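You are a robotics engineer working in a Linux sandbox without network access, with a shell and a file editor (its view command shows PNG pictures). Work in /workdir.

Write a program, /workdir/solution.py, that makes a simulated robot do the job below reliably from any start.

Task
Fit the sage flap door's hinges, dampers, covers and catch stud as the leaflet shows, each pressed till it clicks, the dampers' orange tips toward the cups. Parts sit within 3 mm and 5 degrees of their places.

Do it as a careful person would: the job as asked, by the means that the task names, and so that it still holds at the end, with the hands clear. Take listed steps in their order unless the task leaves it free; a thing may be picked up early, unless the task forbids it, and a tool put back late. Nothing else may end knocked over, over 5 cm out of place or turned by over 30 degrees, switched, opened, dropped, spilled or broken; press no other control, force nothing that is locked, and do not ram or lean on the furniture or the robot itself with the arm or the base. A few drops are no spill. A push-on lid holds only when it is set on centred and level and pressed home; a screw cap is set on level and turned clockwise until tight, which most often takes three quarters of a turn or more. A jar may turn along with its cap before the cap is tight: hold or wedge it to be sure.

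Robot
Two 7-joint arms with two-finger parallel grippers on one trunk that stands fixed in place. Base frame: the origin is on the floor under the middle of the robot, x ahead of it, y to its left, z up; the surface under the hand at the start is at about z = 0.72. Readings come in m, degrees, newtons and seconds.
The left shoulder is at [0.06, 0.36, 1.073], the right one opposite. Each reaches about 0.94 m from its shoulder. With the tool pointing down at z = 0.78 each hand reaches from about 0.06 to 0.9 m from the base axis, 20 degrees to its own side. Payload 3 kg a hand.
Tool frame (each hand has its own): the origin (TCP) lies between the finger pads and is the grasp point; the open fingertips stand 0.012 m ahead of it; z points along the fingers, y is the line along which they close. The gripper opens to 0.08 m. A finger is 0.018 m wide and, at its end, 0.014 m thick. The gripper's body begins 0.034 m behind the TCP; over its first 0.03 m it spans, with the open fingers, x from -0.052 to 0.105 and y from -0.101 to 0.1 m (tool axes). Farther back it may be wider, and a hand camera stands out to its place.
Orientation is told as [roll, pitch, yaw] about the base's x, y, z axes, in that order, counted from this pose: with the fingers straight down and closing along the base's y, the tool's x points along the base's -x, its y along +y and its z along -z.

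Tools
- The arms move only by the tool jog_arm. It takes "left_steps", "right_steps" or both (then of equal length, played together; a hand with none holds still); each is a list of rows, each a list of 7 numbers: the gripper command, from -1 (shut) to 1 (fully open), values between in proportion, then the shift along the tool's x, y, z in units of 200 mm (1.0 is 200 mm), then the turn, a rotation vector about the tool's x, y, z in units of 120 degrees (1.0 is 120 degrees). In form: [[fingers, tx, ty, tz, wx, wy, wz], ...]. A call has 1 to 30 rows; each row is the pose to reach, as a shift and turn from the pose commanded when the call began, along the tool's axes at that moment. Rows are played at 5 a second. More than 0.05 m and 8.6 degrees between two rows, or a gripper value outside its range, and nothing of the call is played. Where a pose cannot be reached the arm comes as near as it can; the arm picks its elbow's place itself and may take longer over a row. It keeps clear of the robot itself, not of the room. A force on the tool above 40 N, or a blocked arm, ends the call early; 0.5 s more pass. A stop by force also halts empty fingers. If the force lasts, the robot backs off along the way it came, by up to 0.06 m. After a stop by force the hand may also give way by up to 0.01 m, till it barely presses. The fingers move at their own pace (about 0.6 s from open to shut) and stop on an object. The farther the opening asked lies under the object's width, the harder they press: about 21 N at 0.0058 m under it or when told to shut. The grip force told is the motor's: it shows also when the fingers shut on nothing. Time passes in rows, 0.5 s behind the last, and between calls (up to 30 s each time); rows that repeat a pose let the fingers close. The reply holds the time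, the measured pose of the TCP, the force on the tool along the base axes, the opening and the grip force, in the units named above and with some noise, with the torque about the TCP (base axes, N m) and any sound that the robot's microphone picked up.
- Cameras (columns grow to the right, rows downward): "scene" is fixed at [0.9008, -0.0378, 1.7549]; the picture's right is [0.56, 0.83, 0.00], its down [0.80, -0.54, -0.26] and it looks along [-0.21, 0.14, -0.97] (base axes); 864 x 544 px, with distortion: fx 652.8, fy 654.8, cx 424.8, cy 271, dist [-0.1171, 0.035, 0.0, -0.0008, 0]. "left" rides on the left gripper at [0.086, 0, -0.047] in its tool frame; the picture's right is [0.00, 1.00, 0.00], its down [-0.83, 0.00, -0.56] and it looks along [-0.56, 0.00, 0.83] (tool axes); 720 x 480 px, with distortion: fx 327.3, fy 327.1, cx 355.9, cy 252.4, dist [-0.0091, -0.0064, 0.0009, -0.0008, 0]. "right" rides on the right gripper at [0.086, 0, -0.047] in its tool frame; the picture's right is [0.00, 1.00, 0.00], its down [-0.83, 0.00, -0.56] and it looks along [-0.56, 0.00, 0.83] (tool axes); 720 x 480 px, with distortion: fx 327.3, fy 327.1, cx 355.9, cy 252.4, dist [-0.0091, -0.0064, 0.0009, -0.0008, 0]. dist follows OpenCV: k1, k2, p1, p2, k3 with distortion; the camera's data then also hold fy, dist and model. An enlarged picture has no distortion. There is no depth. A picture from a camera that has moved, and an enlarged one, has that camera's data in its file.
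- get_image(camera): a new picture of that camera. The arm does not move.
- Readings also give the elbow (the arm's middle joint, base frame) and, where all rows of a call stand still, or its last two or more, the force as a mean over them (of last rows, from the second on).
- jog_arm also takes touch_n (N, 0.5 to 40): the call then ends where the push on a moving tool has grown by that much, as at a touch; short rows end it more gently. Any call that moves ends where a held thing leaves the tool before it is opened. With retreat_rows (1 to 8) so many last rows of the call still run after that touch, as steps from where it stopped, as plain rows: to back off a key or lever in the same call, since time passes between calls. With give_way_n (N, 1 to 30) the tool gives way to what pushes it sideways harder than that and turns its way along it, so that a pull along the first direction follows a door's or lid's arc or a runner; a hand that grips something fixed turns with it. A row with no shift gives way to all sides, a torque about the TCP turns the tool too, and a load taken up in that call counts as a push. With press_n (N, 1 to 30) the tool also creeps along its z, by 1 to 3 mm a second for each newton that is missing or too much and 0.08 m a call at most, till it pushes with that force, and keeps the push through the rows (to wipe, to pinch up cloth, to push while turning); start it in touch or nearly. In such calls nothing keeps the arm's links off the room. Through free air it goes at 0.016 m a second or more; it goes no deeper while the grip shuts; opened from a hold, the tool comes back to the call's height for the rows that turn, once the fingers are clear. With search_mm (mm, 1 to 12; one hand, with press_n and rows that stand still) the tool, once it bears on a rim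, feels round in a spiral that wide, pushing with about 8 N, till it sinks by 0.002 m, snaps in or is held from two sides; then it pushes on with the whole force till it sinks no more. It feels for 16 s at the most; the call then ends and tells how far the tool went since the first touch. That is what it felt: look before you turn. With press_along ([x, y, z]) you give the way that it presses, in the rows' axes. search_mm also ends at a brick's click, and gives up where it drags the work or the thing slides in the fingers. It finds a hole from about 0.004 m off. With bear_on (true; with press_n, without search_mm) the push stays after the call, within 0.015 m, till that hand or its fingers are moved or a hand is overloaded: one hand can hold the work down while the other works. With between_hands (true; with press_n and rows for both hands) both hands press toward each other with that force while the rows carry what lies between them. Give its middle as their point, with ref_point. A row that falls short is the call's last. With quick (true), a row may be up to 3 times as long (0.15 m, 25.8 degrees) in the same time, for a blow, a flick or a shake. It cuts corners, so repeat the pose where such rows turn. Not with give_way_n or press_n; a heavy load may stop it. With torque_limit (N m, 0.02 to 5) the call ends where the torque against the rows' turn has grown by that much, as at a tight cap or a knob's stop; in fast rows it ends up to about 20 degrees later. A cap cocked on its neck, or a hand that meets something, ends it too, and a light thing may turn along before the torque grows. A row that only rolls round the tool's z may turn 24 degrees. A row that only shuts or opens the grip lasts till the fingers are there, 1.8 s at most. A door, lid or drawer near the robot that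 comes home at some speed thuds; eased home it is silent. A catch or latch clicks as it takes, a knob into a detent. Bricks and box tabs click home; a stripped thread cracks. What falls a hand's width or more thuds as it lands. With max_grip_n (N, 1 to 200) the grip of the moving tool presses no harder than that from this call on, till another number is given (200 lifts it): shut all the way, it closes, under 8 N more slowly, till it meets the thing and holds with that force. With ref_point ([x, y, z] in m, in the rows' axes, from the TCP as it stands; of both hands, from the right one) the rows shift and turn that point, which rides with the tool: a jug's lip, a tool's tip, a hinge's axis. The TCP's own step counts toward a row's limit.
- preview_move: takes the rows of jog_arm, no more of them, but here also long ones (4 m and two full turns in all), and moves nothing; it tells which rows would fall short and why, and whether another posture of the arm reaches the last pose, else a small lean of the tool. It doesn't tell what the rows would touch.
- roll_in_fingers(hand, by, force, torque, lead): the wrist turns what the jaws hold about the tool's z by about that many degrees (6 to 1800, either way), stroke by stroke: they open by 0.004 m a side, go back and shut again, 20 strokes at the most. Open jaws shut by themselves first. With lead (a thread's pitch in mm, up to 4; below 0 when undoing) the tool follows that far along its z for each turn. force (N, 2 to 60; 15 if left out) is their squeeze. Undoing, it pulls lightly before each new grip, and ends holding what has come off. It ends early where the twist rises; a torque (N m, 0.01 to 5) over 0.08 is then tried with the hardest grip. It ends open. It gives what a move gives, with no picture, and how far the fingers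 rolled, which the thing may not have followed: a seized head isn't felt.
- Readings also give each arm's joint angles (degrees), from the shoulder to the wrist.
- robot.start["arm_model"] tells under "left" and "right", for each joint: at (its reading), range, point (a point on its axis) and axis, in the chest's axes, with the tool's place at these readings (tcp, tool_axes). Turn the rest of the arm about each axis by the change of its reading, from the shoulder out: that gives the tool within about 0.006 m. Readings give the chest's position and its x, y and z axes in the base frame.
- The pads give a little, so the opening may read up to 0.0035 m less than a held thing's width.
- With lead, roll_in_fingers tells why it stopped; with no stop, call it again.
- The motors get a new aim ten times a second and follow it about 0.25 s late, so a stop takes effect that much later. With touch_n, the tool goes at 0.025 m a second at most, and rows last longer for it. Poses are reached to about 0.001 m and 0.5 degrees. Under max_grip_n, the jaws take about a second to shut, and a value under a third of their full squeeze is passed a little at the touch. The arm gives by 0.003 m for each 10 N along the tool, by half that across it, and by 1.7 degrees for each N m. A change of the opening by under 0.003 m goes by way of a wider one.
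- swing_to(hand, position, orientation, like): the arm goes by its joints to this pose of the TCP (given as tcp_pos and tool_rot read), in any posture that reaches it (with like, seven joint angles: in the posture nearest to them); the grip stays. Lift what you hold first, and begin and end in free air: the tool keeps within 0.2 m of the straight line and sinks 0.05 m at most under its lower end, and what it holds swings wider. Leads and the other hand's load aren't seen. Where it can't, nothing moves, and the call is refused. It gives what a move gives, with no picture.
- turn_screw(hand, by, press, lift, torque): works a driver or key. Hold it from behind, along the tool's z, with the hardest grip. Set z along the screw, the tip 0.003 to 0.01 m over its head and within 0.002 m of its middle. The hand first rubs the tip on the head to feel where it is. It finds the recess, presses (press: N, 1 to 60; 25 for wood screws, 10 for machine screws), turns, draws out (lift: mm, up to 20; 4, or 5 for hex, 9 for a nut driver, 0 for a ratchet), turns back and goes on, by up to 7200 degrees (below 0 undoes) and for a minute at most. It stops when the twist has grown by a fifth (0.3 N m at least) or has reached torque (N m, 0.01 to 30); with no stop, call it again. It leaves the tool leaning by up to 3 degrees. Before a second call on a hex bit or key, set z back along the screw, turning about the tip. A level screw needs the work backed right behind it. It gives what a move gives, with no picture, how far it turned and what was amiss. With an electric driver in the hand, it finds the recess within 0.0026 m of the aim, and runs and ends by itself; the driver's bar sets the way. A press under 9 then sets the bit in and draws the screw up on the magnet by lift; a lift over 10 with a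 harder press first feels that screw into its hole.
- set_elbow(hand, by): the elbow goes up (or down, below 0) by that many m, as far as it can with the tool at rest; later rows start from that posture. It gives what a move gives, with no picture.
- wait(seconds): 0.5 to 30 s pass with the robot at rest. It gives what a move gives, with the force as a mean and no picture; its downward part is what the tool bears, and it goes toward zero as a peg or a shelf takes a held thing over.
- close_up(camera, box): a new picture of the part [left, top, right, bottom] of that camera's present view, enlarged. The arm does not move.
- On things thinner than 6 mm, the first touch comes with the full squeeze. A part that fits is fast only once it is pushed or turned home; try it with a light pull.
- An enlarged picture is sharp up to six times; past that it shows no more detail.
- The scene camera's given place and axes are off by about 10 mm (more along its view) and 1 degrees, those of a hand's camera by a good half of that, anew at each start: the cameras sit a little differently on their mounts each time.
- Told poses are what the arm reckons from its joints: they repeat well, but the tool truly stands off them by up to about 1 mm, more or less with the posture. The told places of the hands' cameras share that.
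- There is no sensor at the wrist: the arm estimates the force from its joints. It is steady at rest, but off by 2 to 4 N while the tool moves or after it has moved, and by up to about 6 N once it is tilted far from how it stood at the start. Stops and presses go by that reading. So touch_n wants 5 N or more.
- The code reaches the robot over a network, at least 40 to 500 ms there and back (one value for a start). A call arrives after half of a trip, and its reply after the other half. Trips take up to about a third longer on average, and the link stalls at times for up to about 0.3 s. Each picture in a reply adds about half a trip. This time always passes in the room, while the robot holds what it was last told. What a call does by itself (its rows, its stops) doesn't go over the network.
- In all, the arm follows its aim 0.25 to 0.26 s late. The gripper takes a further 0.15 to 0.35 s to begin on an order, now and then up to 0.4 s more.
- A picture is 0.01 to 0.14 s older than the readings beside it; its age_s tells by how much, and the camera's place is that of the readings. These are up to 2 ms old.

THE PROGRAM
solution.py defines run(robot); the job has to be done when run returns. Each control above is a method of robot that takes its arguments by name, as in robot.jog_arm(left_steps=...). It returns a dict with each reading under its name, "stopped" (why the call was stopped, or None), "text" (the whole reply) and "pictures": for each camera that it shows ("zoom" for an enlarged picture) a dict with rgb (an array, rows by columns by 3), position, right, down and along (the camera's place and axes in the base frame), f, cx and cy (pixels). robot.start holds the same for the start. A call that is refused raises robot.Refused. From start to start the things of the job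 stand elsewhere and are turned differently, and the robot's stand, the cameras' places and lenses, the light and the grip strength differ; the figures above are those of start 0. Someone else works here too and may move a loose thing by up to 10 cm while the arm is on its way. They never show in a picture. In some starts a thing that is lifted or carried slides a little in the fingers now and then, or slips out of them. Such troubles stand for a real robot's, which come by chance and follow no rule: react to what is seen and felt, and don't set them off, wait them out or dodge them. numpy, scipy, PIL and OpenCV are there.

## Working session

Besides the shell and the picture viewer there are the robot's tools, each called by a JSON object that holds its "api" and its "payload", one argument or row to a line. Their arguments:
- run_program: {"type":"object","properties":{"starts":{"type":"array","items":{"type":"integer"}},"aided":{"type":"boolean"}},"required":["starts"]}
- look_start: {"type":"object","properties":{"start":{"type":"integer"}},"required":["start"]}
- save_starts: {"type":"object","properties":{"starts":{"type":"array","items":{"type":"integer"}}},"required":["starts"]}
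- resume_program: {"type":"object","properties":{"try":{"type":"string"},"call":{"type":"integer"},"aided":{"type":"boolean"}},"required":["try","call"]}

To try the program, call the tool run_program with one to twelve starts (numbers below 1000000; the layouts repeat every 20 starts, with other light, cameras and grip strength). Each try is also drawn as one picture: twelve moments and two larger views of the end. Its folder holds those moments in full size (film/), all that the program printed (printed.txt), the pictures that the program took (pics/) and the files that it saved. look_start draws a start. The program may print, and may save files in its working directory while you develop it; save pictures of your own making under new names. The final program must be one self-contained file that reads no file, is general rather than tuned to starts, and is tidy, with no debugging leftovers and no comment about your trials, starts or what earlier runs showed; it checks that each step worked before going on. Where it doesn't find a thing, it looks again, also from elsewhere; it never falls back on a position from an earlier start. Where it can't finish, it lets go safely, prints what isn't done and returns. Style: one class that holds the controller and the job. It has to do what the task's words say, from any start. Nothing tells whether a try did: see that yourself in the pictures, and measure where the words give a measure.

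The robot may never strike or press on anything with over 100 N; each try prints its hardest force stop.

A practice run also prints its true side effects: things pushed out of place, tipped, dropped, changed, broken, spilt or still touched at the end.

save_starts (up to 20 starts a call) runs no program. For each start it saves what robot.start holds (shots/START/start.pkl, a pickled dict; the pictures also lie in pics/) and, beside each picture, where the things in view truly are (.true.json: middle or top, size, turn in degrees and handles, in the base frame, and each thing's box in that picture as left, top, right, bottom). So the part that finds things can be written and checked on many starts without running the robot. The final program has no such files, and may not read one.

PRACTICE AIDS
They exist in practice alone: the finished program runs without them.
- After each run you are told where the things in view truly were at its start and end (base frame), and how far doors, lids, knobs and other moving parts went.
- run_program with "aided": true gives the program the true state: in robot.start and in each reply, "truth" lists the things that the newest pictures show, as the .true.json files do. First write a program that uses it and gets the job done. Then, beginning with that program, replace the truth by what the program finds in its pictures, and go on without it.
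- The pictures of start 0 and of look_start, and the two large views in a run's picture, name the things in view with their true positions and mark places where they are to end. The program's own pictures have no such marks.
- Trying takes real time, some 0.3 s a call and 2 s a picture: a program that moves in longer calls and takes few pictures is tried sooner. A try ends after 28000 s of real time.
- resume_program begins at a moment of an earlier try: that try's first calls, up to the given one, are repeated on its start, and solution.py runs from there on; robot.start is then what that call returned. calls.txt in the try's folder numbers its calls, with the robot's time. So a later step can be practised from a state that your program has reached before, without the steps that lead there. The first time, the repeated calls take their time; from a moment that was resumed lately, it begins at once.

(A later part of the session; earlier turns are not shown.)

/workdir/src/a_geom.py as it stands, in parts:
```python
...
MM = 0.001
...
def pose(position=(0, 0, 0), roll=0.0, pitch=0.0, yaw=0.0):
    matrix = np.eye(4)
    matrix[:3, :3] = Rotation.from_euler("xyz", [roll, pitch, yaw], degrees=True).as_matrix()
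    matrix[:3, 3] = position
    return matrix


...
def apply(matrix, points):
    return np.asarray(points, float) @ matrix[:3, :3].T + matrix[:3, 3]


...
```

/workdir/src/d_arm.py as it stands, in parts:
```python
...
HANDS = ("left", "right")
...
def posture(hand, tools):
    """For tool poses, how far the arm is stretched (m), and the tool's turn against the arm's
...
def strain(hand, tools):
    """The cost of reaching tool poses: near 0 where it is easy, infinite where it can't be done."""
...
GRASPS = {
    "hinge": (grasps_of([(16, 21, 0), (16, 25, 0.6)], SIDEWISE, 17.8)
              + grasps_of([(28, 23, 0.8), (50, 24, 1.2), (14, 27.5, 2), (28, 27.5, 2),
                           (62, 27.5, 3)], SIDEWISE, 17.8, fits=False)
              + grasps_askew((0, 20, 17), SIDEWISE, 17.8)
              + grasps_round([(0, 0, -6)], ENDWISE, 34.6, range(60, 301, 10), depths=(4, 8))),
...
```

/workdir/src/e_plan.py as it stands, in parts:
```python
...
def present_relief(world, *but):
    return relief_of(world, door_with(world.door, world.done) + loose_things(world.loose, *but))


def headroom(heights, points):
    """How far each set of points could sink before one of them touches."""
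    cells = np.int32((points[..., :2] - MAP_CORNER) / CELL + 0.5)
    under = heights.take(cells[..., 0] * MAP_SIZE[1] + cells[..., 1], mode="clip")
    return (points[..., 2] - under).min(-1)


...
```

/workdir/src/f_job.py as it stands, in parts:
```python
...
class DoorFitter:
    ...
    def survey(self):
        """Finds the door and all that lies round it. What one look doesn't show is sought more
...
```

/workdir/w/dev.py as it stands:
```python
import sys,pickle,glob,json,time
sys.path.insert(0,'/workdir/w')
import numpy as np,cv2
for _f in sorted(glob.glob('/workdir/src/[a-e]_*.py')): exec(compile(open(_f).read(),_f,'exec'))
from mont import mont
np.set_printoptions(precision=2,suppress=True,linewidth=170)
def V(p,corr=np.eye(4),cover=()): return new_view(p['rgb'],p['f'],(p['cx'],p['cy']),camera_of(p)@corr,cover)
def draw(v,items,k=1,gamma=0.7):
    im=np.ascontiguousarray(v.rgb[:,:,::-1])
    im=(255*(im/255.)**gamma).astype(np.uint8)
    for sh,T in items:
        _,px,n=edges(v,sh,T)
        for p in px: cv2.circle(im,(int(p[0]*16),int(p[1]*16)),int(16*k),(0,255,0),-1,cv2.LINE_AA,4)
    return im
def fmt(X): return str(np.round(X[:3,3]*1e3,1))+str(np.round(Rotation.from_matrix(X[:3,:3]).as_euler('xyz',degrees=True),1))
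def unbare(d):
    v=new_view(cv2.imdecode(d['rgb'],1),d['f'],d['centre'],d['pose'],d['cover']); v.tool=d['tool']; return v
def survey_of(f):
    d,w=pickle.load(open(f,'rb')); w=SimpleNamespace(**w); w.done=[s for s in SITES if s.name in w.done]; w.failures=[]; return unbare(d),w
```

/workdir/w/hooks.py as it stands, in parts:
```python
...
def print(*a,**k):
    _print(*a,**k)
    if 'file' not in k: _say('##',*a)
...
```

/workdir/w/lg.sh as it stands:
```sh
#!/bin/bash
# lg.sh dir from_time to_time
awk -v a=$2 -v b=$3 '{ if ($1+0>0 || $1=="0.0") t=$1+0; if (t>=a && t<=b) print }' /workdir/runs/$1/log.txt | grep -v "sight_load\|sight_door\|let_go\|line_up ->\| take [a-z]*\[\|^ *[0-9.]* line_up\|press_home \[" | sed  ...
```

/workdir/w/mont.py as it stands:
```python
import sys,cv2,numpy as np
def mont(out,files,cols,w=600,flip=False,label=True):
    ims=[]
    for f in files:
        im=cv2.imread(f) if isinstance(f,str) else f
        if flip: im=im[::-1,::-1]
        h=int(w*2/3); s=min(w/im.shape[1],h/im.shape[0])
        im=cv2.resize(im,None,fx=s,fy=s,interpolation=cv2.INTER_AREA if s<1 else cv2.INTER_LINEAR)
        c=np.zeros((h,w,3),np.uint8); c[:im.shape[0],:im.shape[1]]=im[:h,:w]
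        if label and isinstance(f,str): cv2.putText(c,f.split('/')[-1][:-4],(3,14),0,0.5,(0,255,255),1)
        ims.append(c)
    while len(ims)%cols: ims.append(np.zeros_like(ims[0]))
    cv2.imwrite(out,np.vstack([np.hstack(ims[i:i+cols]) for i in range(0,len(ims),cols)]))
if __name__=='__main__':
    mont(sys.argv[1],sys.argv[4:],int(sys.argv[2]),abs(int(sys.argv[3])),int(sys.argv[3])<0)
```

```bash
cd /workdir; w/lg.sh 036_start218 540 700 170 | head -70; echo; w/lg.sh 036_start200 580 720 170 | head -60; ls runs/036_start218 | tail -20
```

```text
 546.1 sight_part right hinge[534.2 258.6 739.0 | -0.1 0.2 -44.7]
 546.1 fit o054_hinge 0.58 [534.1 258.1 737.9 | 0.1 -0.2 -45.1]
 546.1 fit o055_hinge 0.59 [534.1 258.1 737.8 | 0.1 -0.1 -45.1]
 546.1 approach -> right cost 0.6 grasp [0.0 16.0 23.9 | 0.0 -20.0 90.0] open 30
 551.4 play right 9 {'touch_n': 8} left [ 0.8 -0. 0.6] 0.1deg z 762.3 F [0.6, 0.1, -0.6] w 0.0301
 553.2 play right 3 {} left [-0.3 -0.3 -0.9] 0.0deg z 761.4 F [0.37, 1.48, -0.95] w 0.0175
 554.9 route right [769.8 -73.3 798.9 | 179.9 20.0 -161.3]
 554.9 route -> [[array([[-0.66403991, -0.70625423, 0.24547088, 0.5459 
 562.2 ## 562 DROP hinge
 564.1 play right 3 {} left [0. 0. 0.] 0.0deg z 829.1 F [0.71, -0.03, -1.36] w 0.0
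 564.1 ## Setback: the hinge slipped out of the fingers.
 564.1 recover
 564.1 back_off right
 567.7 survey
 567.7 route right [250.0 -720.0 1050.0 | 180.0 0.0 135.0]
 567.7 route -> [[array([[-0.88942226, -0.3178784 , 0.32845298, 0.7497 
 577.9 unwind right [-23, -29, -37, 145, -20, 60, -1]
 579.3 parked left [-24, -29, -36, 145, -20, 60, -2] [-0.0441, 0.3671, 1.3819]
 579.3 parked right [-24, -28, -36, 145, -19, 60, -2] [-0.042, -0.3669, 1.3832]
 579.3 fit o056_site 0.58 [652.8 9.5 738.3 | -0.3 0.1 -71.3]
 579.3 seen hinge[756.7 -78.2 743.9 | 1.2 -3.7 -72.8] 0.41
 579.3 study hinge[756.7 -78.2 743.9 | 1.2 -3.7 -72.8]
 596.4 route right [755.6 -76.7 832.1 | -162.0 0.0 -75.0]
 596.4 route -> [[array([[-0.76578468, 0.64308802, 0.00340883, 0.27487312
 608.3 route right [755.6 -76.7 832.1 | -180.0 18.0 -165.0]
 608.3 route -> [[array([[ 0.14292552, -0.94428424, 0.29647862, 0.75559864
 612.0 fit o058_hinge 0.61 [755.4 -78.0 745.3 | -24.4 -0.4 -75.3]
 612.0 study -> True
 612.0 seen cover[694.7 -210.4 731.8 | -0.3 -2.9 178.3] 0.61
 612.0 seen stud[621.7 262.2 730.0 | 0.9 0.3 -0.1] 0.56
 612.0 seen damper[577.5 62.8 749.5 | -0.4 -1.1 -71.7] 0.55
 612.0 seen cover[501.7 24.2 731.1 | 0.0 2.6 -133.5] 0.50
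 612.0 seen damper[416.1 56.2 729.1 | -0.4 -0.2 82.1] 0.44
 612.0 parts o059_survey 20s door [653.1 9.7 740.8 | 0.0 0.0 -71.3] clutter 2 loose 6
 612.0 drag hinge[755.4 -78.0 745.3 | -24.4 -0.4 -75.3]
 612.0 ## Setback: the hinge can't be taken.
 612.0 recover
 612.0 back_off right
 627.2 survey
 627.2 route right [250.0 -720.0 1050.0 | 180.0 0.0 135.0]
 627.2 route -> [[array([[-0.91726336, -0.2606158 , 0.30117658, 0.7373 
 638.2 unwind right [-23, -29, -37, 145, -20, 60, -1]
 639.6 parked left [-24, -29, -36, 145, -20, 60, -2] [-0.0448, 0.367, 1.382]
 639.6 parked right [-24, -29, -36, 145, -20, 60, -2] [-0.0451, -0.3671, 1.382]
 639.6 fit o060_site 0.58 [652.8 9.5 738.5 | -0.3 0.1 -71.3]
 639.6 seen hinge[755.6 -77.9 745.4 | -22.1 -2.1 -75.1] 0.49
 639.6 study hinge[755.6 -77.9 745.4 | -22.1 -2.1 -75.1]
 657.5 route right [755.7 -78.1 832.1 | 180.0 -18.0 15.0]
 657.5 route -> [[array([[-0.78643557, 0.61766607, 0.00277873, 0.27096958
 671.5 route right [755.7 -78.1 832.1 | -162.0 0.0 -75.0]
 671.5 route -> [[array([[ 0.9427322 , 0.14938543, 0.29822808, 0.75597906
 675.2 fit o062_hinge 0.63 [755.2 -78.2 745.3 | -24.1 -0.2 -75.3]
 675.2 study -> True
 675.2 seen stud[621.7 262.2 730.0 | 0.9 0.4 0.0] 0.62
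 675.2 seen cover[694.8 -210.4 731.8 | -0.3 -3.3 178.2] 0.61
 675.2 seen damper[577.5 62.8 749.5 | -0.3 -1.1 -71.7] 0.56
 675.2 seen cover[501.7 24.1 731.1 | -0.5 2.0 -133.6] 0.52
 675.2 seen damper[416.2 56.2 729.1 | -0.5 -0.2 82.1] 0.44
 675.2 parts o063_survey 22s door [653.2 9.7 740.8 | 0.0 0.0 -71.3] clutter 2 loose 6
 675.2 drag hinge[755.2 -78.2 745.3 | -24.1 -0.2 -75.3]
 675.2 ## Setback: the hinge can't be taken.
 675.2 recover
 675.2 back_off right
 691.4 survey
 691.4 route right [250.0 -720.0 1050.0 | 180.0 0.0 135.0]
 691.4 route -> [[array([[ 0.25713123, -0.91880091, 0.29948026, 0.7378 

 592.6 route left [530.2 112.7 837.0 | 180.0 0.0 75.0]
 592.6 route -> [[array([[-0.78395211, -0.62081791, 0.00205493, 0.27851706
 603.3 route left [530.2 112.7 837.0 | 180.0 0.0 -15.0]
 603.3 route -> [[array([[ 0.37186383, 0.928271 , 0.00549909, 0.53029616
 606.8 fit o055_hinge 0.60 [509.9 90.2 749.7 | -30.0 41.8 -56.6]
 606.8 study -> True
 606.8 seen cover[450.7 -38.2 731.1 | -1.9 -3.1 -18.3] 0.69
 606.8 seen stud[346.3 56.6 728.0 | -0.8 1.2 0.2] 0.63
 606.8 seen damper[559.2 -82.0 728.8 | -2.6 -0.1 -133.9] 0.59
 606.8 seen damper[588.5 -152.3 728.9 | -1.1 -0.2 -127.6] 0.55
 606.8 seen cover[657.0 -107.8 751.6 | -0.1 2.5 -67.0] 0.52
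 606.8 parts o056_survey 32s door [688.0 -29.4 740.8 | 0.0 0.0 -67.5] clutter 1 loose 7
 606.8 fit_part hinge[533.7 187.5 738.0 | 0.2 -0.6 -45.0] hinge 1
 606.8 approach hinge[533.7 187.5 738.0 | 0.2 -0.6 -45.0] 
 623.6 route left [544.8 198.9 809.0 | -179.4 0.2 -135.0]
 623.6 route -> [[array([[ 0.98967384, -0.14332025, -0.00223655, 0.53170438
 634.0 sight_part left hinge[533.7 187.5 738.0 | 0.2 -0.6 -45.0]
 634.0 fit o057_hinge 0.56 [533.7 187.4 738.0 | 0.5 -0.2 -45.0]
 634.0 fit o058_hinge 0.56 [533.7 187.5 737.9 | 0.6 -0.1 -44.9]
 634.0 approach -> left cost -0.0 grasp [0.0 16.0 21.0 | 0.0 0.0 90.0] open 30
 639.3 play left 9 {'touch_n': 8} left [-0.2 -0.5 0.6] 0.3deg z 759.7 F [-0.1, 0.1, 0.2] w 0.0298
 641.0 play left 3 {} left [ 0. -0.1 0. ] 0.1deg z 759.7 F [-0.4, 0.43, 0.21] w 0.0177
 642.4 route left [721.7 108.8 797.4 | 180.0 -0.0 -157.4]
 642.4 route -> [[array([[-0.70336792, -0.71077372, 0.00861931, 0.5445 
 [0.67467135 0.09824082 
 645.4 fit o059_hinge 0.59 [706.9 102.6 777.1 | 0.2 0.2 -67.5]
 645.4 fit o060_hinge 0.59 [706.9 102.6 777.1 | 0.2 0.2 -67.5]
 645.4 held [15.8 0.3 20.8 | 179.9 -0.2 -89.9]
 645.4 fit o061_site 0.78 [707.0 103.0 741.2 | -0.0 -0.1 -67.2]
 645.4 fit o062_site 0.78 [707.0 103.0 741.2 | -0.0 -0.1 -67.2]
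 645.4 route left [721.6 108.9 784.1 | -179.7 0.1 -157.2]
 645.4 route -> [[array([[-0.92162876, -0.38805619, 0.00358176, 0.72156568
 [0.67440561 0.09794419 
 649.1 fit o063_hinge 0.59 [707.4 102.2 763.0 | -0.1 -0.2 -67.0]
 649.1 fit o064_hinge 0.59 [707.5 102.3 762.8 | 0.0 -0.2 -67.0]
 649.1 held [15.8 0.3 20.8 | 179.7 -0.3 -90.0]
 649.1 fit o065_site 0.77 [706.6 102.8 741.3 | 0.0 -0.1 -67.3]
 649.1 fit o066_site 0.77 [706.6 102.8 741.3 | 0.0 -0.1 -67.3]
 651.6 press_home left [721.2 108.7 762.1 | -179.5 0.3 -157.3]
 653.6 play left 5 {'touch_n': 7} left [-0.1 -0.1 2.4] 0.3deg z 762.5 F [-1.2, -0.3, 0.3] w 0.0177 heard: snap TOUCH
 654.4 press_home -> True
 657.7 confirm left hinge 1
 657.7 fit o067_hinge 0.58 [706.8 103.1 741.5 | 0.3 -0.2 -67.6]
 657.7 confirm -> True
 657.7 drag hinge[509.9 90.2 749.7 | -30.0 41.8 -56.6]
 657.7 ## Setback: the hinge can't be taken.
 657.7 recover
 657.7 back_off left
 662.6 survey
 662.6 route left [250.0 720.0 1050.0 | -180.0 0.0 -135.0]
 662.6 route -> [[array([[-0.92386687, -0.38265286, 0.00684105, 0.7208 
 671.6 unwind left [-23, -29, -37, 145, -20, 60, -1]
 672.8 parked left [-24, -29, -36, 145, -19, 60, -1] [-0.0449, 0.3671, 1.3819]
 672.8 parked right [-24, -29, -36, 145, -20, 60, -1] [-0.046, -0.3671, 1.3822]
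 672.8 fit o068_site 0.67 [688.0 -29.4 740.6 | -0.7 0.3 -67.6]
 672.8 seen hinge[509.9 91.0 749.6 | -30.7 42.8 -57.4] 0.57
 672.8 study hinge[509.9 91.0 749.6 | -30.7 42.8 -57.4]
 693.6 route left [531.9 112.3 837.0 | -180.0 0.0 -135.0]
 693.6 route -> [[array([[-0.70356159, -0.71063252, 0.00158136, 0.27908097
 702.7 route left [531.9 112.3 837.0 | 180.0 0.0 135.0]
o174_hinge.pkl
o175_survey.jpg
o175_survey.pkl
o176_site.jpg
o177_hinge.jpg
o177_hinge.pkl
o178_hinge.jpg
o178_hinge.pkl
o179_survey.jpg
o179_survey.pkl
o180_site.jpg
o181_hinge.jpg
o181_hinge.pkl
o182_hinge.jpg
o182_hinge.pkl
o183_survey.jpg
o183_survey.pkl
pics
printed.txt
solution.py
```

```bash
cd /workdir/w; export OMP_NUM_THREADS=1 OPENBLAS_NUM_THREADS=1; cat > t16.py <<'E'
from dev import *
for f in ('../runs/036_start218/o059_survey.pkl','../runs/036_start200/o069_survey.pkl'):
    try: v,w=survey_of(f)
    except Exception as e:
        print(e); import glob; print(glob.glob(f[:f.rindex('/')]+'/o0[67]*survey.pkl')); continue
    print(f, fmt(w.door), [s.name for s in w.done])
    p=[p for p in w.loose if p.kind=='hinge'][0]; print(fmt(p.at))
    rel=present_relief(w,p)
    G=GRASPS['hinge']; tools=p.at@np.array([g.tool for g in G])
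    lean=np.degrees(np.arccos(np.clip(-tools[:,2,2],-1,1)))
    st=np.array([strain(h,tools) for h in HANDS])
    pts=apply(p.at,np.array([g.points for g in G])); hr=headroom(rel.narrow,pts)
    for g,T,l,s,h in zip(G,tools,lean,st.T,hr):
        if l<50 and g.opening>0.029: print(fmt(g.tool), 'lean %.0f'%l, s, 'room %.1f'%(h*1e3), np.round([posture(hh,T) for hh in HANDS],2).ravel()) if h>-0.008 else None
E
python3 t16.py
```

```text
../runs/036_start218/o059_survey.pkl [653.1   9.7 740.8][  0.    0.  -71.3] ['hinge 1']Traceback (most recent call last):
  File "/workdir/w/t16.py", line 7, in <module>
    p=[p for p in w.loose if p.kind=='hinge'][0]; print(fmt(p.at))
      ~~~~~~~~~~~~~~~~~~~~~~~~~~~~~~~~~~~~~~~^^^
IndexError: list index out of range
```

```bash
cd /workdir/w; export OMP_NUM_THREADS=1 OPENBLAS_NUM_THREADS=1; grep -n "survey" hooks.py | head; python3 - <<'E'
from dev import *
v,w=survey_of('../runs/036_start218/o059_survey.pkl')
print(vars(w).keys()); print(w.loose, len(w.earlier))
E
grep -n "parts o0" ../runs/036_start200/log.txt | head
```

```text
32:    fn=_draw(view,loose_things(ps)+fixtures(world)+[(DOOR,world.door)],'survey')
dict_keys(['door', 'rack', 'leaflet', 'bench', 'clutter', 'loose', 'earlier', 'done', 'slide', 'refuted', 'failures'])
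[] 5
125: 303.4    parts o032_survey 107s door [725.3 0.6 740.8 | 0.0 0.0 -41.2] clutter 1 loose 7
166: 388.7    parts o038_survey 19s door [725.3 0.6 740.8 | 0.0 0.0 -41.2] clutter 1 loose 7
234: 524.0    parts o050_survey 16s door [688.0 -29.4 740.8 | 0.0 0.0 -67.5] clutter 1 loose 7
279: 606.8    parts o056_survey 32s door [688.0 -29.4 740.8 | 0.0 0.0 -67.5] clutter 1 loose 7
344: 706.2    parts o071_survey 31s door [688.0 -29.4 740.8 | 0.0 0.0 -67.5] clutter 1 loose 6
369: 768.0    parts o075_survey 27s door [688.1 -29.4 740.8 | 0.0 0.0 -67.5] clutter 1 loose 6
394: 827.7    parts o079_survey 23s door [688.0 -29.4 740.8 | 0.0 0.0 -67.5] clutter 1 loose 6
419: 885.3    parts o083_survey 22s door [688.0 -29.4 740.8 | 0.0 0.0 -67.5] clutter 1 loose 6
444: 945.4    parts o087_survey 27s door [688.0 -29.4 740.8 | 0.0 0.0 -67.5] clutter 1 loose 6
469:1009.4    parts o091_survey 24s door [688.0 -29.4 740.8 | 0.0 0.0 -67.5] clutter 1 loose 6
```

```bash
cd /workdir/w; export OMP_NUM_THREADS=1 OPENBLAS_NUM_THREADS=1; cat > cases.py <<'E'
from dev import *
def P(kind,x,y,z,r,p,yaw): return SimpleNamespace(kind=kind,at=pose(np.array([x,y,z])*MM,r,p,yaw),approached=False,set_aside=False)
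def case218():
    v,w=survey_of('/workdir/runs/036_start218/o059_survey.pkl')
    w.loose=[P('hinge',755.4,-78.0,745.3,-24.4,-0.4,-75.3),P('cover',694.7,-210.4,731,0,0,178),P('stud',621.7,262.2,730,0,0,0),P('damper',577.5,62.8,749.5,0,0,-71.7),P('cover',501.7,24.2,731.1,0,0,-133.5),P('damper',416.1,56.2,729.1,0,0,82)]
    return w
def case200():
    v,w=survey_of('/workdir/runs/036_start200/o071_survey.pkl')
    w.loose=[P('hinge',509.9,90.2,749.7,-30,41.8,-56.6),P('cover',450.7,-38.2,731.1,0,0,-18.3),P('stud',346.3,56.6,728,0,0,0),P('damper',559.2,-82,728.8,0,0,-133.9),P('damper',588.5,-152.3,728.9,0,0,-127.6),P('cover',657,-107.8,751.6,0,0,-67)]
    return w
E
cat > t16.py <<'E'
from cases import *
for w in (case218(),case200()):
    print(fmt(w.door), [s.name for s in w.done], 'rack',fmt(w.rack))
    p=w.loose[0]; print(fmt(p.at))
    rel=present_relief(w,p)
    G=GRASPS['hinge']; tools=p.at@np.array([g.tool for g in G])
    lean=np.degrees(np.arccos(np.clip(-tools[:,2,2],-1,1)))
    st=np.array([strain(h,tools) for h in HANDS])
    pts=apply(p.at,np.array([g.points for g in G])); hr=headroom(rel.narrow,pts)
    for g,T,l,s,h in zip(G,tools,lean,st.T,hr):
        if l<50 and g.opening>0.029 and h>-0.006: print(fmt(g.tool), 'lean %.0f'%l, s, 'room %.1f'%(h*1e3), np.round([posture(hh,T) for hh in HANDS],2).ravel())
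E
python3 t16.py
```

```text
[653.1   9.7 740.8][  0.    0.  -71.3] ['hinge 1'] rack [496.2 218.3 738.1][ -0.   -0.  -44.7]
[755.4 -78.  745.3][-24.4  -0.4 -75.3]
[ 0. 16. 21.][180.   0. -90.] lean 24 [inf inf] room 3.7 [ 0.82 41.98  0.78 -6.78]
[ 0.  16.  22.4][-180.  -10.  -90.] lean 34 [inf inf] room 3.5 [ 0.85 42.06  0.82 -6.93]
[ 0.  16.  22.4][-180.   10.  -90.] lean 14 [inf inf] room 6.1 [ 0.79 42.78  0.75 -6.84]
[ 0.  16.  23.9][180. -20. -90.] lean 44 [inf inf] room 4.6 [ 0.88 43.04  0.86 -7.32]
[ 0.  16.  23.9][180.  20. -90.] lean 4 [inf inf] room 7.7 [ 0.77 44.49  0.71 -7.11]
[ 0. 16. 21.][-180.    0.   90.] lean 24 [inf inf] room 3.7 [   0.82 -138.02    0.78  173.22]
[ 0.  16.  22.4][180. -10.  90.] lean 14 [inf inf] room 6.1 [   0.79 -137.22    0.75  173.16]
[ 0.  16.  22.4][180.  10.  90.] lean 34 [inf inf] room 3.5 [   0.85 -137.94    0.82  173.07]
[ 0.  16.  23.9][-180.  -20.   90.] lean 4 [inf inf] room 7.7 [   0.77 -135.51    0.71  172.89]
[ 0. 16. 25.][180.   0. -90.] lean 24 [inf inf] room 7.4 [ 0.82 41.98  0.78 -6.78]
[ 0.  16.  26.4][-180.  -10.  -90.] lean 34 [inf inf] room 7.2 [ 0.85 42.09  0.82 -6.94]
[ 0.  16.  26.4][-180.   10.  -90.] lean 14 [inf inf] room 9.7 [ 0.79 42.75  0.75 -6.84]
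[ 0.  16.  27.9][180. -20. -90.] lean 44 [inf inf] room 8.5 [ 0.88 43.1   0.86 -7.33]
[ 0.  16.  27.9][180.  20. -90.] lean 4 [inf inf] room 11.4 [ 0.77 44.43  0.71 -7.1 ]
[ 0. 16. 25.][-180.    0.   90.] lean 24 [inf inf] room 7.4 [   0.82 -138.02    0.78  173.22]
[ 0.  16.  26.4][180. -10.  90.] lean 14 [inf inf] room 9.7 [   0.79 -137.25    0.75  173.16]
[ 0.  16.  26.4][180.  10.  90.] lean 34 [inf inf] room 7.2 [   0.85 -137.91    0.82  173.06]
[ 0.  16.  27.9][-180.  -20.   90.] lean 4 [inf inf] room 11.4 [   0.77 -135.57    0.71  172.9 ]
[ 0.  16.  27.9][-180.   20.   90.] lean 44 [inf inf] room -5.8 [   0.88 -136.9     0.86  172.67]
[ 0. 28. 23.][180.   0. -90.] lean 24 [inf inf] room 5.6 [ 0.83 41.47  0.8  -6.69]
[ 0.  28.  24.4][-180.  -10.  -90.] lean 34 [inf inf] room 7.2 [ 0.86 41.57  0.83 -6.84]
[ 0.  28.  24.4][-180.   10.  -90.] lean 14 [inf inf] room 5.9 [ 0.8  42.25  0.76 -6.74]
[ 0.  28.  25.9][180. -20. -90.] lean 44 [inf inf] room 10.1 [ 0.89 42.57  0.87 -7.22]
[ 0.  28.  25.9][180.  20. -90.] lean 4 [inf inf] room 5.4 [ 0.78 43.94  0.72 -7.01]
[ 0. 28. 23.][-180.    0.   90.] lean 24 [inf inf] room 5.6 [   0.83 -138.53    0.8   173.31]
[ 0.  28.  24.4][180. -10.  90.] lean 14 [inf inf] room 5.9 [   0.8  -137.75    0.76  173.26]
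[ 0.  28.  24.4][180.  10.  90.] lean 34 [inf inf] room 4.0 [   0.86 -138.43    0.83  173.16]
[ 0.  28.  25.9][-180.  -20.   90.] lean 4 [inf inf] room 5.4 [   0.78 -136.06    0.72  172.99]
[ 0. 50. 24.][180.   0. -90.] lean 24 [inf inf] room 11.7 [ 0.85 40.56  0.82 -6.52]
[ 0.  50.  25.4][-180.  -10.  -90.] lean 34 [inf inf] room 12.6 [ 0.88 40.68  0.86 -6.67]
[ 0.  50.  25.4][-180.   10.  -90.] lean 14 [inf inf] room 13.7 [ 0.82 41.32  0.78 -6.57]
[ 0.  50.  26.9][180. -20. -90.] lean 44 [inf inf] room 14.0 [ 0.91 41.69  0.89 -7.04]
[ 0.  50.  26.9][180.  20. -90.] lean 4 [inf inf] room 16.2 [ 0.79 42.98  0.74 -6.83]
[ 0. 50. 24.][-180.    0.   90.] lean 24 [inf inf] room 11.7 [   0.85 -139.44    0.82  173.48]
[ 0.  50.  25.4][180. -10.  90.] lean 14 [inf inf] room 13.7 [   0.82 -138.68    0.78  173.43]
[ 0.  50.  25.4][180.  10.  90.] lean 34 [inf inf] room -4.2 [   0.88 -139.32    0.86  173.33]
[ 0.  50.  26.9][-180.  -20.   90.] lean 4 [inf inf] room 16.2 [   0.79 -137.02    0.74  173.17]
[ 0.  14.  27.5][180.   0. -90.] lean 24 [inf inf] room 10.5 [ 0.82 42.06  0.78 -6.8 ]
[ 0.  14.  28.9][-180.  -10.  -90.] lean 34 [inf inf] room 10.2 [ 0.85 42.19  0.82 -6.96]
[ 0.  14.  28.9][-180.   10.  -90.] lean 14 [inf inf] room 12.8 [ 0.79 42.82  0.75 -6.85]
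[ 0.  14.  30.4][180. -20. -90.] lean 44 [inf inf] room 11.6 [ 0.88 43.22  0.86 -7.36]
[ 0.  14.  30.4][180.  20. -90.] lean 4 [inf inf] room 14.4 [ 0.77 44.48  0.71 -7.11]
[ 0.  14.  27.5][-180.    0.   90.] lean 24 [inf inf] room 10.5 [   0.82 -137.94    0.78  173.2 ]
[ 0.  14.  28.9][180. -10.  90.] lean 14 [inf inf] room 12.8 [   0.79 -137.18    0.75  173.15]
[ 0.  14.  28.9][180.  10.  90.] lean 34 [inf inf] room 10.2 [   0.85 -137.81    0.82  173.04]
[ 0.  14.  30.4][-180.  -20.   90.] lean 4 [inf inf] room 14.4 [   0.77 -135.52    0.71  172.89]
[ 0.  14.  30.4][-180.   20.   90.] lean 44 [inf inf] room -2.7 [   0.88 -136.78    0.86  172.64]
[ 0.  28.  27.5][180.   0. -90.] lean 24 [inf inf] room 10.9 [ 0.83 41.47  0.8  -6.69]
[ 0.  28.  28.9][-180.  -10.  -90.] lean 34 [inf inf] room 12.9 [ 0.86 41.6   0.84 -6.84]
[ 0.  28.  28.9][-180.   10.  -90.] lean 14 [inf inf] room 10.1 [ 0.8  42.21  0.76 -6.74]
[ 0.  28.  30.4][180. -20. -90.] lean 44 [inf inf] room 16.3 [ 0.89 42.64  0.88 -7.24]
[ 0.  28.  30.4][180.  20. -90.] lean 4 [inf inf] room 28.5 [ 0.78 43.86  0.72 -6.99]
[ 0.  28.  27.5][-180.    0.   90.] lean 24 [inf inf] room 10.9 [   0.83 -138.53    0.8   173.31]
[ 0.  28.  28.9][180. -10.  90.] lean 14 [inf inf] room 10.1 [   0.8  -137.79    0.76  173.26]
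[ 0.  28.  28.9][180.  10.  90.] lean 34 [inf inf] room 8.1 [   0.86 -138.4     0.84  173.16]
[ 0.  28.  30.4][-180.  -20.   90.] lean 4 [inf inf] room 28.5 [   0.78 -136.14    0.72  173.01]
[ 0.  62.  27.5][180.   0. -90.] lean 24 [inf inf] room 9.9 [ 0.86 40.08  0.83 -6.43]
[ 0.  62.  28.9][-180.  -10.  -90.] lean 34 [inf inf] room 10.8 [ 0.89 40.22  0.87 -6.58]
[ 0.  62.  28.9][-180.   10.  -90.] lean 14 [inf inf] room 12.0 [ 0.83 40.8   0.79 -6.48]
[ 0.  62.  30.4][180. -20. -90.] lean 44 [inf inf] room 12.3 [ 0.92 41.27  0.91 -6.95]
[ 0.  62.  30.4][180.  20. -90.] lean 4 [inf inf] room 14.5 [ 0.8  42.43  0.76 -6.73]
[ 0.  62.  27.5][-180.    0.   90.] lean 24 [inf inf] room 9.9 [   0.86 -139.92    0.83  173.57]
[ 0.  62.  28.9][180. -10.  90.] lean 14 [inf inf] room 12.0 [   0.83 -139.2     0.79  173.52]
[ 0.  62.  28.9][180.  10.  90.] lean 34 [inf inf] room -5.9 [   0.89 -139.78    0.87  173.42]
[ 0.  62.  30.4][-180.  -20.   90.] lean 4 [inf inf] room 14.5 [   0.8  -137.57    0.76  173.27]
[-2.5 20.  22.4][-154.2   13.6  -83.5] lean 26 [inf inf] room -5.9 [ 0.73 42.37  0.74 -5.42]
[-2.5 20.  22.4][154.2 -13.6  96.5] lean 26 [inf inf] room -5.9 [   0.73 -137.63    0.74  174.58]
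[688.  -29.4 740.8][  0.    0.  -67.5] ['hinge 1'] rack [496.2 150.2 738.1][ -0.    0.  -45.3]
[509.9  90.2 749.7][-30.   41.8 -56.6]
[-2.5 20.  22.4][-154.2   13.6  -83.5] lean 21 [0.27 0.31] room -4.7 [ 0.54 75.13  0.62 10.41]
[-2.5 20.  22.4][154.2 -13.6  96.5] lean 21 [0.27 0.7 ] room -4.7 [   0.54 -104.87    0.62  190.41]
```

```bash
cd /workdir/w; for f in t12.py t15.py t11.py; do echo "== $f"; cat $f; done; grep -n "^def " ../src/a_geom.py ../src/c_find.py
```

```text
== t12.py
# survey on dropped parts, with a mock study
from dd import *
from multiprocessing import Pool
cv2.setNumThreads(1)
def one(r):
    t0=time.process_time(); w,t,d=dropped(r); w.loose=[]; w.earlier=[]; w.clutter=[]; o=[]
    for n,cam in enumerate(('scene','scene','left','right')):
        v=unbare(d['plans'][cam]); o.append('|')
        for p in sightings(v,colours(v,door_tint(v,w.door)),w,n>0):
            e,x=min(((norm(middle_of(p.kind,p.at)[:2]-x['centre'][:2]),x) for x in t if x['kind']==p.kind),key=lambda e:e[0])
            ok=e<6*STEPS[p.kind] and not x.get('got')
            o.append('%s%d%s'%(p.kind[0],100*p.mark,'(%d,e%d)'%(x['tilt'],e*1e3) if ok else 'x%d'%(e*1e3)))
            if ok:
                x['got']=1; w.loose.append(p); w.clutter=[rim for rim in w.clutter if depth_in(rim,middle_of(p.kind,p.at))<-0.01]
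            else: w.refuted.append(p)
        if len(w.loose)==len(t): break
    return r[-3:]+' '+' '.join(o)+' missing '+str([(x['kind'],x['tilt']) for x in t if not x.get('got')])+' %.0fs'%(time.process_time()-t0)
if __name__=='__main__':
    for o in Pool(2).imap(one,[r for r in RUNS if len(sys.argv)<2 or r[-3:] in sys.argv[1:]]): print(o,flush=True)
== t15.py
# mock righting on the dropped parts (true-ish poses from the two close views, cached)
from dd import *
from multiprocessing import Pool
import os
cv2.setNumThreads(1)
def poses(r):
    fn=f'/workdir/data/dp_{r}.pkl'
    if os.path.exists(fn): return pickle.load(open(fn,'rb'))
    w,t,d=dropped(r); out=[]
    for x in t:
        views=[unbare(b) for y,b in d['close'] if y['centre']==x['centre']]; k=x['kind']
        if not views: continue
        p=SimpleNamespace(kind=k,at=shifted(resting(SHAPES[k],0,0,0),[*x['centre'][:2],0.73]))
        m,at=find_closely(views,w,p); out.append((k,at,m,x))
    pickle.dump(out,open(fn,'wb')); return out
def one(r):
    t0=time.process_time(); ps=poses(r); w,t,d=dropped(r); w.loose=[SimpleNamespace(kind=k,at=at,set_aside=False) for k,at,m,x in ps]; o=[]
    for p,(k,at,m,x) in zip(list(w.loose),ps):
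        w.loose=[p]
        s='%s%d/%d m%d e%.0f v%.1f:'%(k[0],x['tilt'],tilt_of(at),100*m,1e3*norm(middle_of(k,at)-x['centre']),viewing_move(w,p).cost); tk=taking_now(w,p)
        fm=min(fitting_move(present_relief(w,p),k,tk,p.at,w.door@site.seat).cost for site in open_sites(w,k))
        if fm<np.inf: s+='fit%.1f'%fm
        elif tk.min()==np.inf: s+='drag%.1f'%dragging_move(w,p).cost
        elif lifting_move(w,p,tk).cost<np.inf: s+='lift%.1f'%lifting_move(w,p,tk).cost
        else:
            mv=spare_move(w,p,tk,next_rests(p)); s+='to%d %.1f'%(tilt_of(mv.target),mv.cost) if mv.cost<np.inf else 'STUCK'
        o.append(s)
    return r[-3:]+'\n  '+'\n  '.join(o)+' %.0fs'%(time.process_time()-t0)
if __name__=='__main__':
    for o in Pool(2).imap(one,[r for r in RUNS if len(sys.argv)<2 or r[-3:] in sys.argv[1:]]): print(o,flush=True)
== t11.py
# offline survey (mock study) + mock job on saved first surveys
from t2 import *
from multiprocessing import Pool
exec(compile(open('/workdir/src/f_job.py').read(),'f_job','exec'))
cv2.setNumThreads(1)
class Mock(DoorFitter):
    def __init__(s,w): s.world=w; s.o=[]
    def set_aside(s,p):
        w=s.world; t=taking_now(w,p); m=lifting_move(w,p,t)
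        if m.cost<np.inf: m=spare_move(w,p,taking_over(p.kind,m.hand,m.grasp),[upright(p.kind)])
        else: m=spare_move(w,p,t,next_rests(p))
        require(m.cost<np.inf,'aside '+p.kind); s.o.append('aside-'+p.kind[0]+m.hand[0].upper()+'%.0f'%m.cost); p.at=m.target; p.set_aside=tilt_of(p.at)<25
    def drag(s,p):
        m=dragging_move(s.world,p); require(m.cost<np.inf,'drag '+p.kind); s.o.append('DRAG-'+p.kind[0]+'%.0f'%m.cost); p.at=shifted(p.at,m.shift*0.85)
    def slide_door(s):
        w=s.world; s.o.append('slide')
        for p in w.loose:
            if on_door(w,p): p.at=w.slide.goal@inverse(w.door)@p.at
            p.set_aside=False
        w.door=w.slide.goal; w.slide=None
    def fit_part(s,p,site):
        w=s.world; m=fitting_move(present_relief(w,p),p.kind,taking_now(w,p),p.at,w.door@site.seat)
        s.o.append('%s%s%.0f'%(p.kind[0],m.hand[0].upper(),m.cost)); w.loose=[q for q in w.loose if q is not p]; w.done.append(site)
def mock(w):
    f=Mock(w)
    try:
        for _ in range(20):
            if open_sites(w): f.advance()
    except RuntimeError as e: f.o.append('FAIL '+str(e))
    if open_sites(w): f.o.append('NOTDONE')
    return f.o
def one(name):
    t0=time.time(); i=int(name.split('start')[-1]); pl,D,truth=load(i%20)
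    if '_' in name: pl,w0=survey_of(sorted(glob.glob(f'runs/{name}/*survey.pkl'))[0]); D=w0.door
    tint=door_tint(pl,D)
    p2=plan_view([pl],np.r_[D[:2,3],BENCH_Z],0.56,0.0014); hue=colours(p2,tint)
    w=SimpleNamespace(door=D,bench=None,leaflet=None,rack=None,done=[],refuted=[],failures=[],slide=None,loose=[],earlier=[],clutter=[]); find_fixtures(p2,hue,w)
    t=[dict(x,kind=[k for k in SHAPES if k in x['name']][0]) for x in truth[1:8]]
    o=['' if w.leaflet is not None else 'no-leaflet','' if w.rack is not None else 'no-rack']
    for th in (0,1):
        for p in sightings(pl,colours(pl,tint),w,th):
            e,x=min(((norm(middle_of(p.kind,p.at)[:2]-x['centre'][:2]),x) for x in t if x['kind']==p.kind),key=lambda e:e[0])
            if e<6*STEPS[p.kind] and not x.get('got'):
                x['got']=1; p.set_aside=False; p.at=unspun(p.kind,p.at); w.loose.append(p); w.clutter=[rim for rim in w.clutter if depth_in(rim,middle_of(p.kind,p.at))<-0.01]
            else: w.refuted.append(p); o.append('x%s%d'%(p.kind[0],100*p.mark))
        if len(w.loose)==7: break
        o.append('THOROUGH')
    o+=['MISSING-'+x['kind'] for x in t if not x.get('got')]
    pickle.dump(w,open(f'data/world_{name}.pkl','wb'))
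    o+=['m%d'%(100*min(p.mark for p in w.loose)),'%.0fs'%(time.time()-t0)]
    return name+' '+' '.join(o+mock(w))+' %.0fs'%(time.time()-t0)
if __name__=='__main__':
    names=sys.argv[1:] or ['start%d'%i for i in range(20)]+sorted({f.split('/')[1] for f in glob.glob('runs/0[2-9]*/*survey.pkl')})
    for r in Pool(2).imap(one,names): print(r,flush=True)
../src/a_geom.py:23:def pose(position=(0, 0, 0), roll=0.0, pitch=0.0, yaw=0.0):
../src/a_geom.py:30:def twist(vector):
../src/a_geom.py:38:def untwist(matrix):
../src/a_geom.py:42:def inverse(matrix):
../src/a_geom.py:49:def apply(matrix, points):
../src/a_geom.py:53:def shifted(matrix, by):
../src/a_geom.py:59:def raised(matrix, height):
../src/a_geom.py:64:def turned(matrix, degrees):
../src/a_geom.py:71:def between(a, b, share):
../src/a_geom.py:75:def wrapped(degrees, middle):
../src/a_geom.py:80:def angles_of(matrix):
../src/a_geom.py:85:def yaw_of(matrix):
../src/a_geom.py:89:def tilt_of(matrix):
../src/a_geom.py:93:def gap(a, b):
../src/a_geom.py:100:def near(a, b, distance, degrees):
../src/a_geom.py:104:def unit(vectors):
../src/a_geom.py:109:def disc(radius, step, first=(1, 0, 0), second=(0, 1, 0)):
../src/a_geom.py:119:def new_shape(spacing=1.5):
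../src/a_geom.py:128:def add_edge(shape, start, end, first, second, fillet=0.0, crease=True, piece=None):
../src/a_geom.py:136:def add_solid(shape, vertices, normals):
../src/a_geom.py:141:def add_prism(shape, section, span, axis=2, fillet=0.0, creases=True, outlined=True):
../src/a_geom.py:158:def add_box(shape, x, y, z, **options):
../src/a_geom.py:162:def add_lathe(shape, origin, profile, axis=2, facets=24):
../src/a_geom.py:189:def add_hole(shape, centre, radius, facets=24):
../src/a_geom.py:197:def merged(things):
../src/a_geom.py:211:def corners(shape, at):
../src/a_geom.py:215:def hides(shape, points, eye, owners=-1):
../src/a_geom.py:229:def outline(shape, eye):
../src/a_geom.py:244:def resting(shape, roll, pitch, height):
../src/a_geom.py:253:def new_view(rgb, f, centre, camera, cover=()):
../src/a_geom.py:259:def camera_of(picture):
../src/a_geom.py:266:def project(view, points):
../src/a_geom.py:271:def scale(view, point):
../src/a_geom.py:276:def inside(view, pixels, margin=3):
../src/a_geom.py:280:def ground(view, pixels, height):
../src/a_geom.py:287:def crop(view, points, margin):
../src/a_geom.py:296:def plan_view(views, middle, radius, grain):
../src/a_geom.py:315:def piece_hull(view, piece, at):
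../src/a_geom.py:319:def silhouette(view, things, margin=0.0):
../src/a_geom.py:332:def slopes_of(view, blur):
../src/a_geom.py:345:def crispness(gx, gy, nx, ny):
../src/a_geom.py:352:def edge_maps(view, blur):
../src/a_geom.py:363:def edges(view, shape, at):
../src/a_geom.py:377:def match(view, shape, at, reach):
../src/a_geom.py:400:def misfit(relative, points, planes):
../src/a_geom.py:406:def weights(off, worth, reach):
../src/a_geom.py:410:def firmness(shift, turn, frame=np.eye(4)):
../src/a_geom.py:417:def agreement(view, shape, at, within=0.5 * MM):
../src/a_geom.py:424:def closedness(view, shape, at):
../src/a_geom.py:434:def fit(views, shape, guess, firm, reaches):
../src/a_geom.py:451:def calibrated(views, seen, door, shape):
../src/a_geom.py:477:def shift_scores(view, shape, at, shifts, step):
../src/a_geom.py:493:def scan(views, shape, guesses, shifts, step):
../src/a_geom.py:505:def leading(ranked, count, step):
../src/a_geom.py:516:def best_fit(views, shape, guesses, firm, reaches=(3, 2, 1.4, 1, 0.7)):
../src/a_geom.py:524:def locate(view, shape, guesses, shifts, firm):
../src/c_find.py:5:def tints(rgb, blur=1.0):
../src/c_find.py:11:def millimetre(view):
../src/c_find.py:16:def smoothed(mask, size, *steps):
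../src/c_find.py:25:def patches(view, mask, height):
../src/c_find.py:32:def rectangle(rim):
../src/c_find.py:40:def polygon(rim, tolerance):
../src/c_find.py:45:def depth_in(rim, point):
../src/c_find.py:50:def hull_mask(view, rim, height):
../src/c_find.py:56:def sampled(view, mask, points):
../src/c_find.py:61:def door_tint(view, door):
../src/c_find.py:68:def colours(view, tint):
../src/c_find.py:85:def find_door(view, done):
../src/c_find.py:102:def laid_flat(view, door):
../src/c_find.py:107:def find_door_near(view, door):
../src/c_find.py:117:def find_bench(view, hue, door):
../src/c_find.py:127:def sides(rim):
../src/c_find.py:133:def find_leaflet(view, hue):
../src/c_find.py:144:def find_rack(view, hue, door, bench):
../src/c_find.py:157:def find_fixtures(view, hue, world):
../src/c_find.py:167:def boards_of(world):
../src/c_find.py:171:def board_under(boards, points):
../src/c_find.py:180:def in_solid(boards, point):
../src/c_find.py:188:def lacks(world, kind):
../src/c_find.py:192:def middle_of(kind, at):
../src/c_find.py:197:def apart(part, other):
../src/c_find.py:203:def overlap(part, other):
../src/c_find.py:210:def unspun(kind, at):
../src/c_find.py:216:def yaws_of(kind, rest, step):
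../src/c_find.py:220:def likeness(view, hue, kind, at):
../src/c_find.py:247:def find_kind(view, hue, free, world, kind, rests):
../src/c_find.py:285:def find_closely(views, world, part):
../src/c_find.py:310:def find_clutter(view, hue, bench, free):
../src/c_find.py:318:def sightings(view, hue, world, thorough):
```

```bash
cd /workdir; ls data | grep world_start | wc -l; sed -n 100,135p src/a_geom.py; sed -n 205,250p src/a_geom.py; sed -n 160,215p src/c_find.py; sed -n 283,346p src/c_find.py
```

```text
20
def near(a, b, distance, degrees):
    return bool(np.all(np.less(gap(a, b), (distance, degrees))))


def unit(vectors):
    vectors = np.asarray(vectors, float)
    return vectors / np.maximum(norm(vectors, axis=-1, keepdims=True), 1e-12)


def disc(radius, step, first=(1, 0, 0), second=(0, 1, 0)):
    """Shifts that fill a disc."""
    line = np.arange(-round(radius / step), round(radius / step) + 1) * step
    a, b = (v.ravel() for v in np.meshgrid(line, line))
    shifts = np.outer(a, first) + np.outer(b, second)
    return shifts[np.hypot(a, b) <= radius + step / 2]


# ---------------------------------------------------------------- shapes

def new_shape(spacing=1.5):
    """Convex pieces, given in mm, with sample points along the edges that a camera can see."""
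    return SimpleNamespace(
        spacing=spacing,
        samples=np.zeros((0, 15)),  # point, tangent, two face normals, fillet, crease, piece
        solids=[],                  # normals and offsets of the faces of each piece
        corners=[])                 # vertices of each piece


def add_edge(shape, start, end, first, second, fillet=0.0, crease=True, piece=None):
    count = max(1, round(norm(end - start) / shape.spacing))
    points = start + np.outer((np.arange(count) + 0.5) / count, end - start)
    rest = np.r_[unit(end - start), unit(first), unit(second), fillet * MM, crease,
                 len(shape.solids) if piece is None else piece]
    shape.samples = np.vstack([shape.samples, np.c_[points * MM, np.tile(rest, (count, 1))]])


        whole.samples = np.vstack([whole.samples, samples])
        for piece, (normals, _) in zip(shape.corners, shape.solids):
            add_solid(whole, apply(at, piece) / MM, normals @ at[:3, :3].T)
    return whole


def corners(shape, at):
    return apply(at, np.vstack(shape.corners))


def hides(shape, points, eye, owners=-1):
    """Which points lie behind one of the pieces, seen from eye; all in the shape's frame."""
    rays = unit(eye - points)
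    hidden = np.zeros(len(points), bool)
    for piece, (normals, offsets) in enumerate(shape.solids):
        room = offsets - 0.15 * MM - points @ normals.T
        rate = rays @ normals.T
        rate[np.abs(rate) < 1e-9] = 1e-9
        enter = np.where(rate < 0, room / rate, 0).max(1)
        leave = np.where(rate > 0, room / rate, np.inf).min(1)
        hidden |= (np.maximum(enter, 0) < leave) & (owners != piece)
    return hidden


def outline(shape, eye):
    """Points and tangents of the edge samples that show toward eye, in the shape's frame."""
    point, tangent, first, second = np.split(shape.samples[:, :12], 4, axis=1)
    fillet, crease, piece = shape.samples[:, 12:].T
    ray = unit(eye - point)
    a, b = (first * ray).sum(1), (second * ray).sum(1)
    rim = a * b <= 0
    bulge = np.where(rim[:, None], first * np.abs(b)[:, None] + second * np.abs(a)[:, None],
                     first + second)
    point = point + unit(bulge) * fillet[:, None]
    shown = np.flatnonzero(rim | ((a > 0) & (crease > 0)))
    shown = shown[~hides(shape, point[shown], eye, piece[shown])]
    return point[shown], tangent[shown]


def resting(shape, roll, pitch, height):
    """The shape's pose where it lies, turned like this, on a level plane at that height."""
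    at = pose(roll=roll, pitch=pitch)
    points = corners(shape, at)
    return shifted(at, np.r_[-(points.min(0) + points.max(0))[:2] / 2, height - points[:, 2].min()])


        world.bench = find_bench(view, hue, world.door)
    if world.leaflet is None:
        world.leaflet = find_leaflet(view, hue)
    if world.rack is None:
        world.rack = find_rack(view, hue, world.door, world.bench)


def boards_of(world):
    return [(DOOR, world.door)] + ([] if world.rack is None else [(RACK, world.rack)])


def board_under(boards, points):
    """The height of what lies under each point: one of these (shape, pose) boards or the bench."""
    heights = np.full(len(points), (BENCH_Z + MAT_Z) / 2)
    for shape, at in boards:
        within = np.abs(apply(inverse(at), points)[:, :2]) < shape.corners[0].max(0)[:2]
        heights[within.all(1)] = at[2, 3]
    return heights


def in_solid(boards, point):
    """Whether a point lies within the bench or a board, away from the rims of its holes."""
    rims = np.vstack([apply(at, shape.samples[shape.samples[:, 14] < 0, :3])
                      for shape, at in boards])
    return (point[2] < board_under(boards, point[None])[0]
            and norm((rims - point)[:, :2], axis=1).min() > 0.007)


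def lacks(world, kind):
    return sum(part.kind == kind for part in world.loose) < len(open_sites(world, kind))


def middle_of(kind, at):
    points = corners(SHAPES[kind], np.eye(4))
    return apply(at, (points.min(0) + points.max(0)) / 2)


def apart(part, other):
    """The distance between the middles of two parts; infinite unless they are of one kind."""
    middles = [middle_of(one.kind, one.at)[:2] for one in (part, other)]
    return norm(middles[0] - middles[1]) if part.kind == other.kind else np.inf


def overlap(part, other):
    """Whether two parts take up much the same place on the bench."""
    bodies = [cv2.convexHull(np.float32(apply(one.at, SHAPES[one.kind].corners[0])[:, :2] / MM))
              for one in (part, other)]
    return cv2.intersectConvexConvex(*bodies)[0] > 0.3 * min(map(cv2.contourArea, bodies))


def unspun(kind, at):
    """The same pose, but for a stud that stands on end without its meaningless turn."""
    on_end = kind == "stud" and abs(at[2, 2]) > 0.8
    return turned(at, -np.degrees(np.arctan2(at[1, 0], at[0, 0]))) if on_end else at




def find_closely(views, world, part):
    """The mark and the pose of a part near the place where it seems to be, in views from several
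    sides. Where no steady way to lie fits well, it may be leaning on something."""
    kind, shape, step, boards = part.kind, SHAPES[part.kind], STEPS[part.kind], boards_of(world)
    heights = board_under(boards, corners(shape, part.at))
    levels = np.arange(heights.min() - 0.008, heights.max() + 0.007, 1.5 * step)
    place = np.r_[middle_of(kind, part.at)[:2], levels.mean()]
    shifts = np.vstack([disc(6 * step, step) + (level - place[2]) * UP for level in levels])
    things = fixtures(world) + door_with(world.door, world.done)
    covered = [new_view(view.rgb, view.f, view.centre, view.pose, view.cover + things)
               for view in views]
    for rests, count in ((RESTS[kind], 12), (RESTS[kind] + LEANS[kind], 24)):
        guesses = [pose(place, yaw=yaw) @ resting(shape, *rest, 0)
                   for rest in rests for yaw in yaws_of(kind, rest, 15)]
        guesses = [part.at] + leading(scan(views, shape, guesses, shifts, step), count, step)
        mark, at = best_fit(covered, shape, guesses, firmness((6, 6, 8), (10, 10, 10)),
                            (5, 3.5, 2.5, 1.8, 1.3, 1))
        if kind == "stud" and in_solid(boards, apply(at, shape.corners[1].mean(0))):
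            at = at @ pose(11 * MM * UP, roll=180)  # its head looks the same from both sides
        mark *= corners(shape, at)[:, 2].min() > BENCH_Z - 0.004
        if mark > 0.55:
            break
    return mark, unspun(kind, at)


def find_clutter(view, hue, bench, free):
    """The rims of the light, green or blue things, other than specks, in the free pixels."""
    things = smoothed((hue.white | hue.gaudy) & free, 3 * hue.mm, cv2.MORPH_OPEN)
    rims = patches(view, smoothed(things, 8 * hue.mm, cv2.MORPH_CLOSE), BENCH_Z)
    return [cv2.convexHull(rim)[:, 0] for rim in rims
            if rectangle(rim)[1] > 0.03 and depth_in(bench, rectangle(rim)[0]) > 0.02]


def sightings(view, hue, world, thorough):
    """Yields what looks like the parts that the world still lacks in a plan view, the likeliest
    first; also notes the clutter. A thorough search takes in odd ways to lie and faint signs."""
    leaflet = [thing for thing in fixtures(world) if thing[0] is LEAFLET]
    known = silhouette(view, leaflet + door_with(world.door, world.done)[1:], 0.003)
    free = hull_mask(view, world.bench, BENCH_Z) & ~known & (view.rgb[..., 0] > 0)
    reach = np.any([hull_mask(view, (shoulder + disc(0.93, 0.05))[:, :2], BENCH_Z)
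                    for shoulder in SHOULDERS.values()], axis=0)

    def search(*kinds):
        found = [part for kind in kinds if lacks(world, kind) for part in find_kind(
            view, hue, free & reach, world, kind, RESTS[kind][:None if thorough else USUAL[kind]])]
        tried = []
        for part in sorted(found, key=lambda entry: -entry.mark):
            alike = [other for other in tried if other.kind == part.kind]
            if (lacks(world, part.kind) and part.mark > (0.1 if thorough else 0.22)
                    and len(alike) < 5 and all(apart(part, other) > 0.01 for other in alike)
                    and not any(overlap(part, other) for other in world.loose)):
                tried.append(part)
                yield part

    yield from search("hinge")
    free &= ~silhouette(view, loose_things(world.loose), 0.003)
    world.clutter = world.clutter or find_clutter(
        view, hue, world.bench, free & ~silhouette(view, [(DOOR, world.door)], 0.004))
    for rim in world.clutter:
        if rectangle(rim)[1] > 0.06:
            free &= ~hull_mask(view, rim, BENCH_Z)
    yield from search("damper", "cover", "stud")
```

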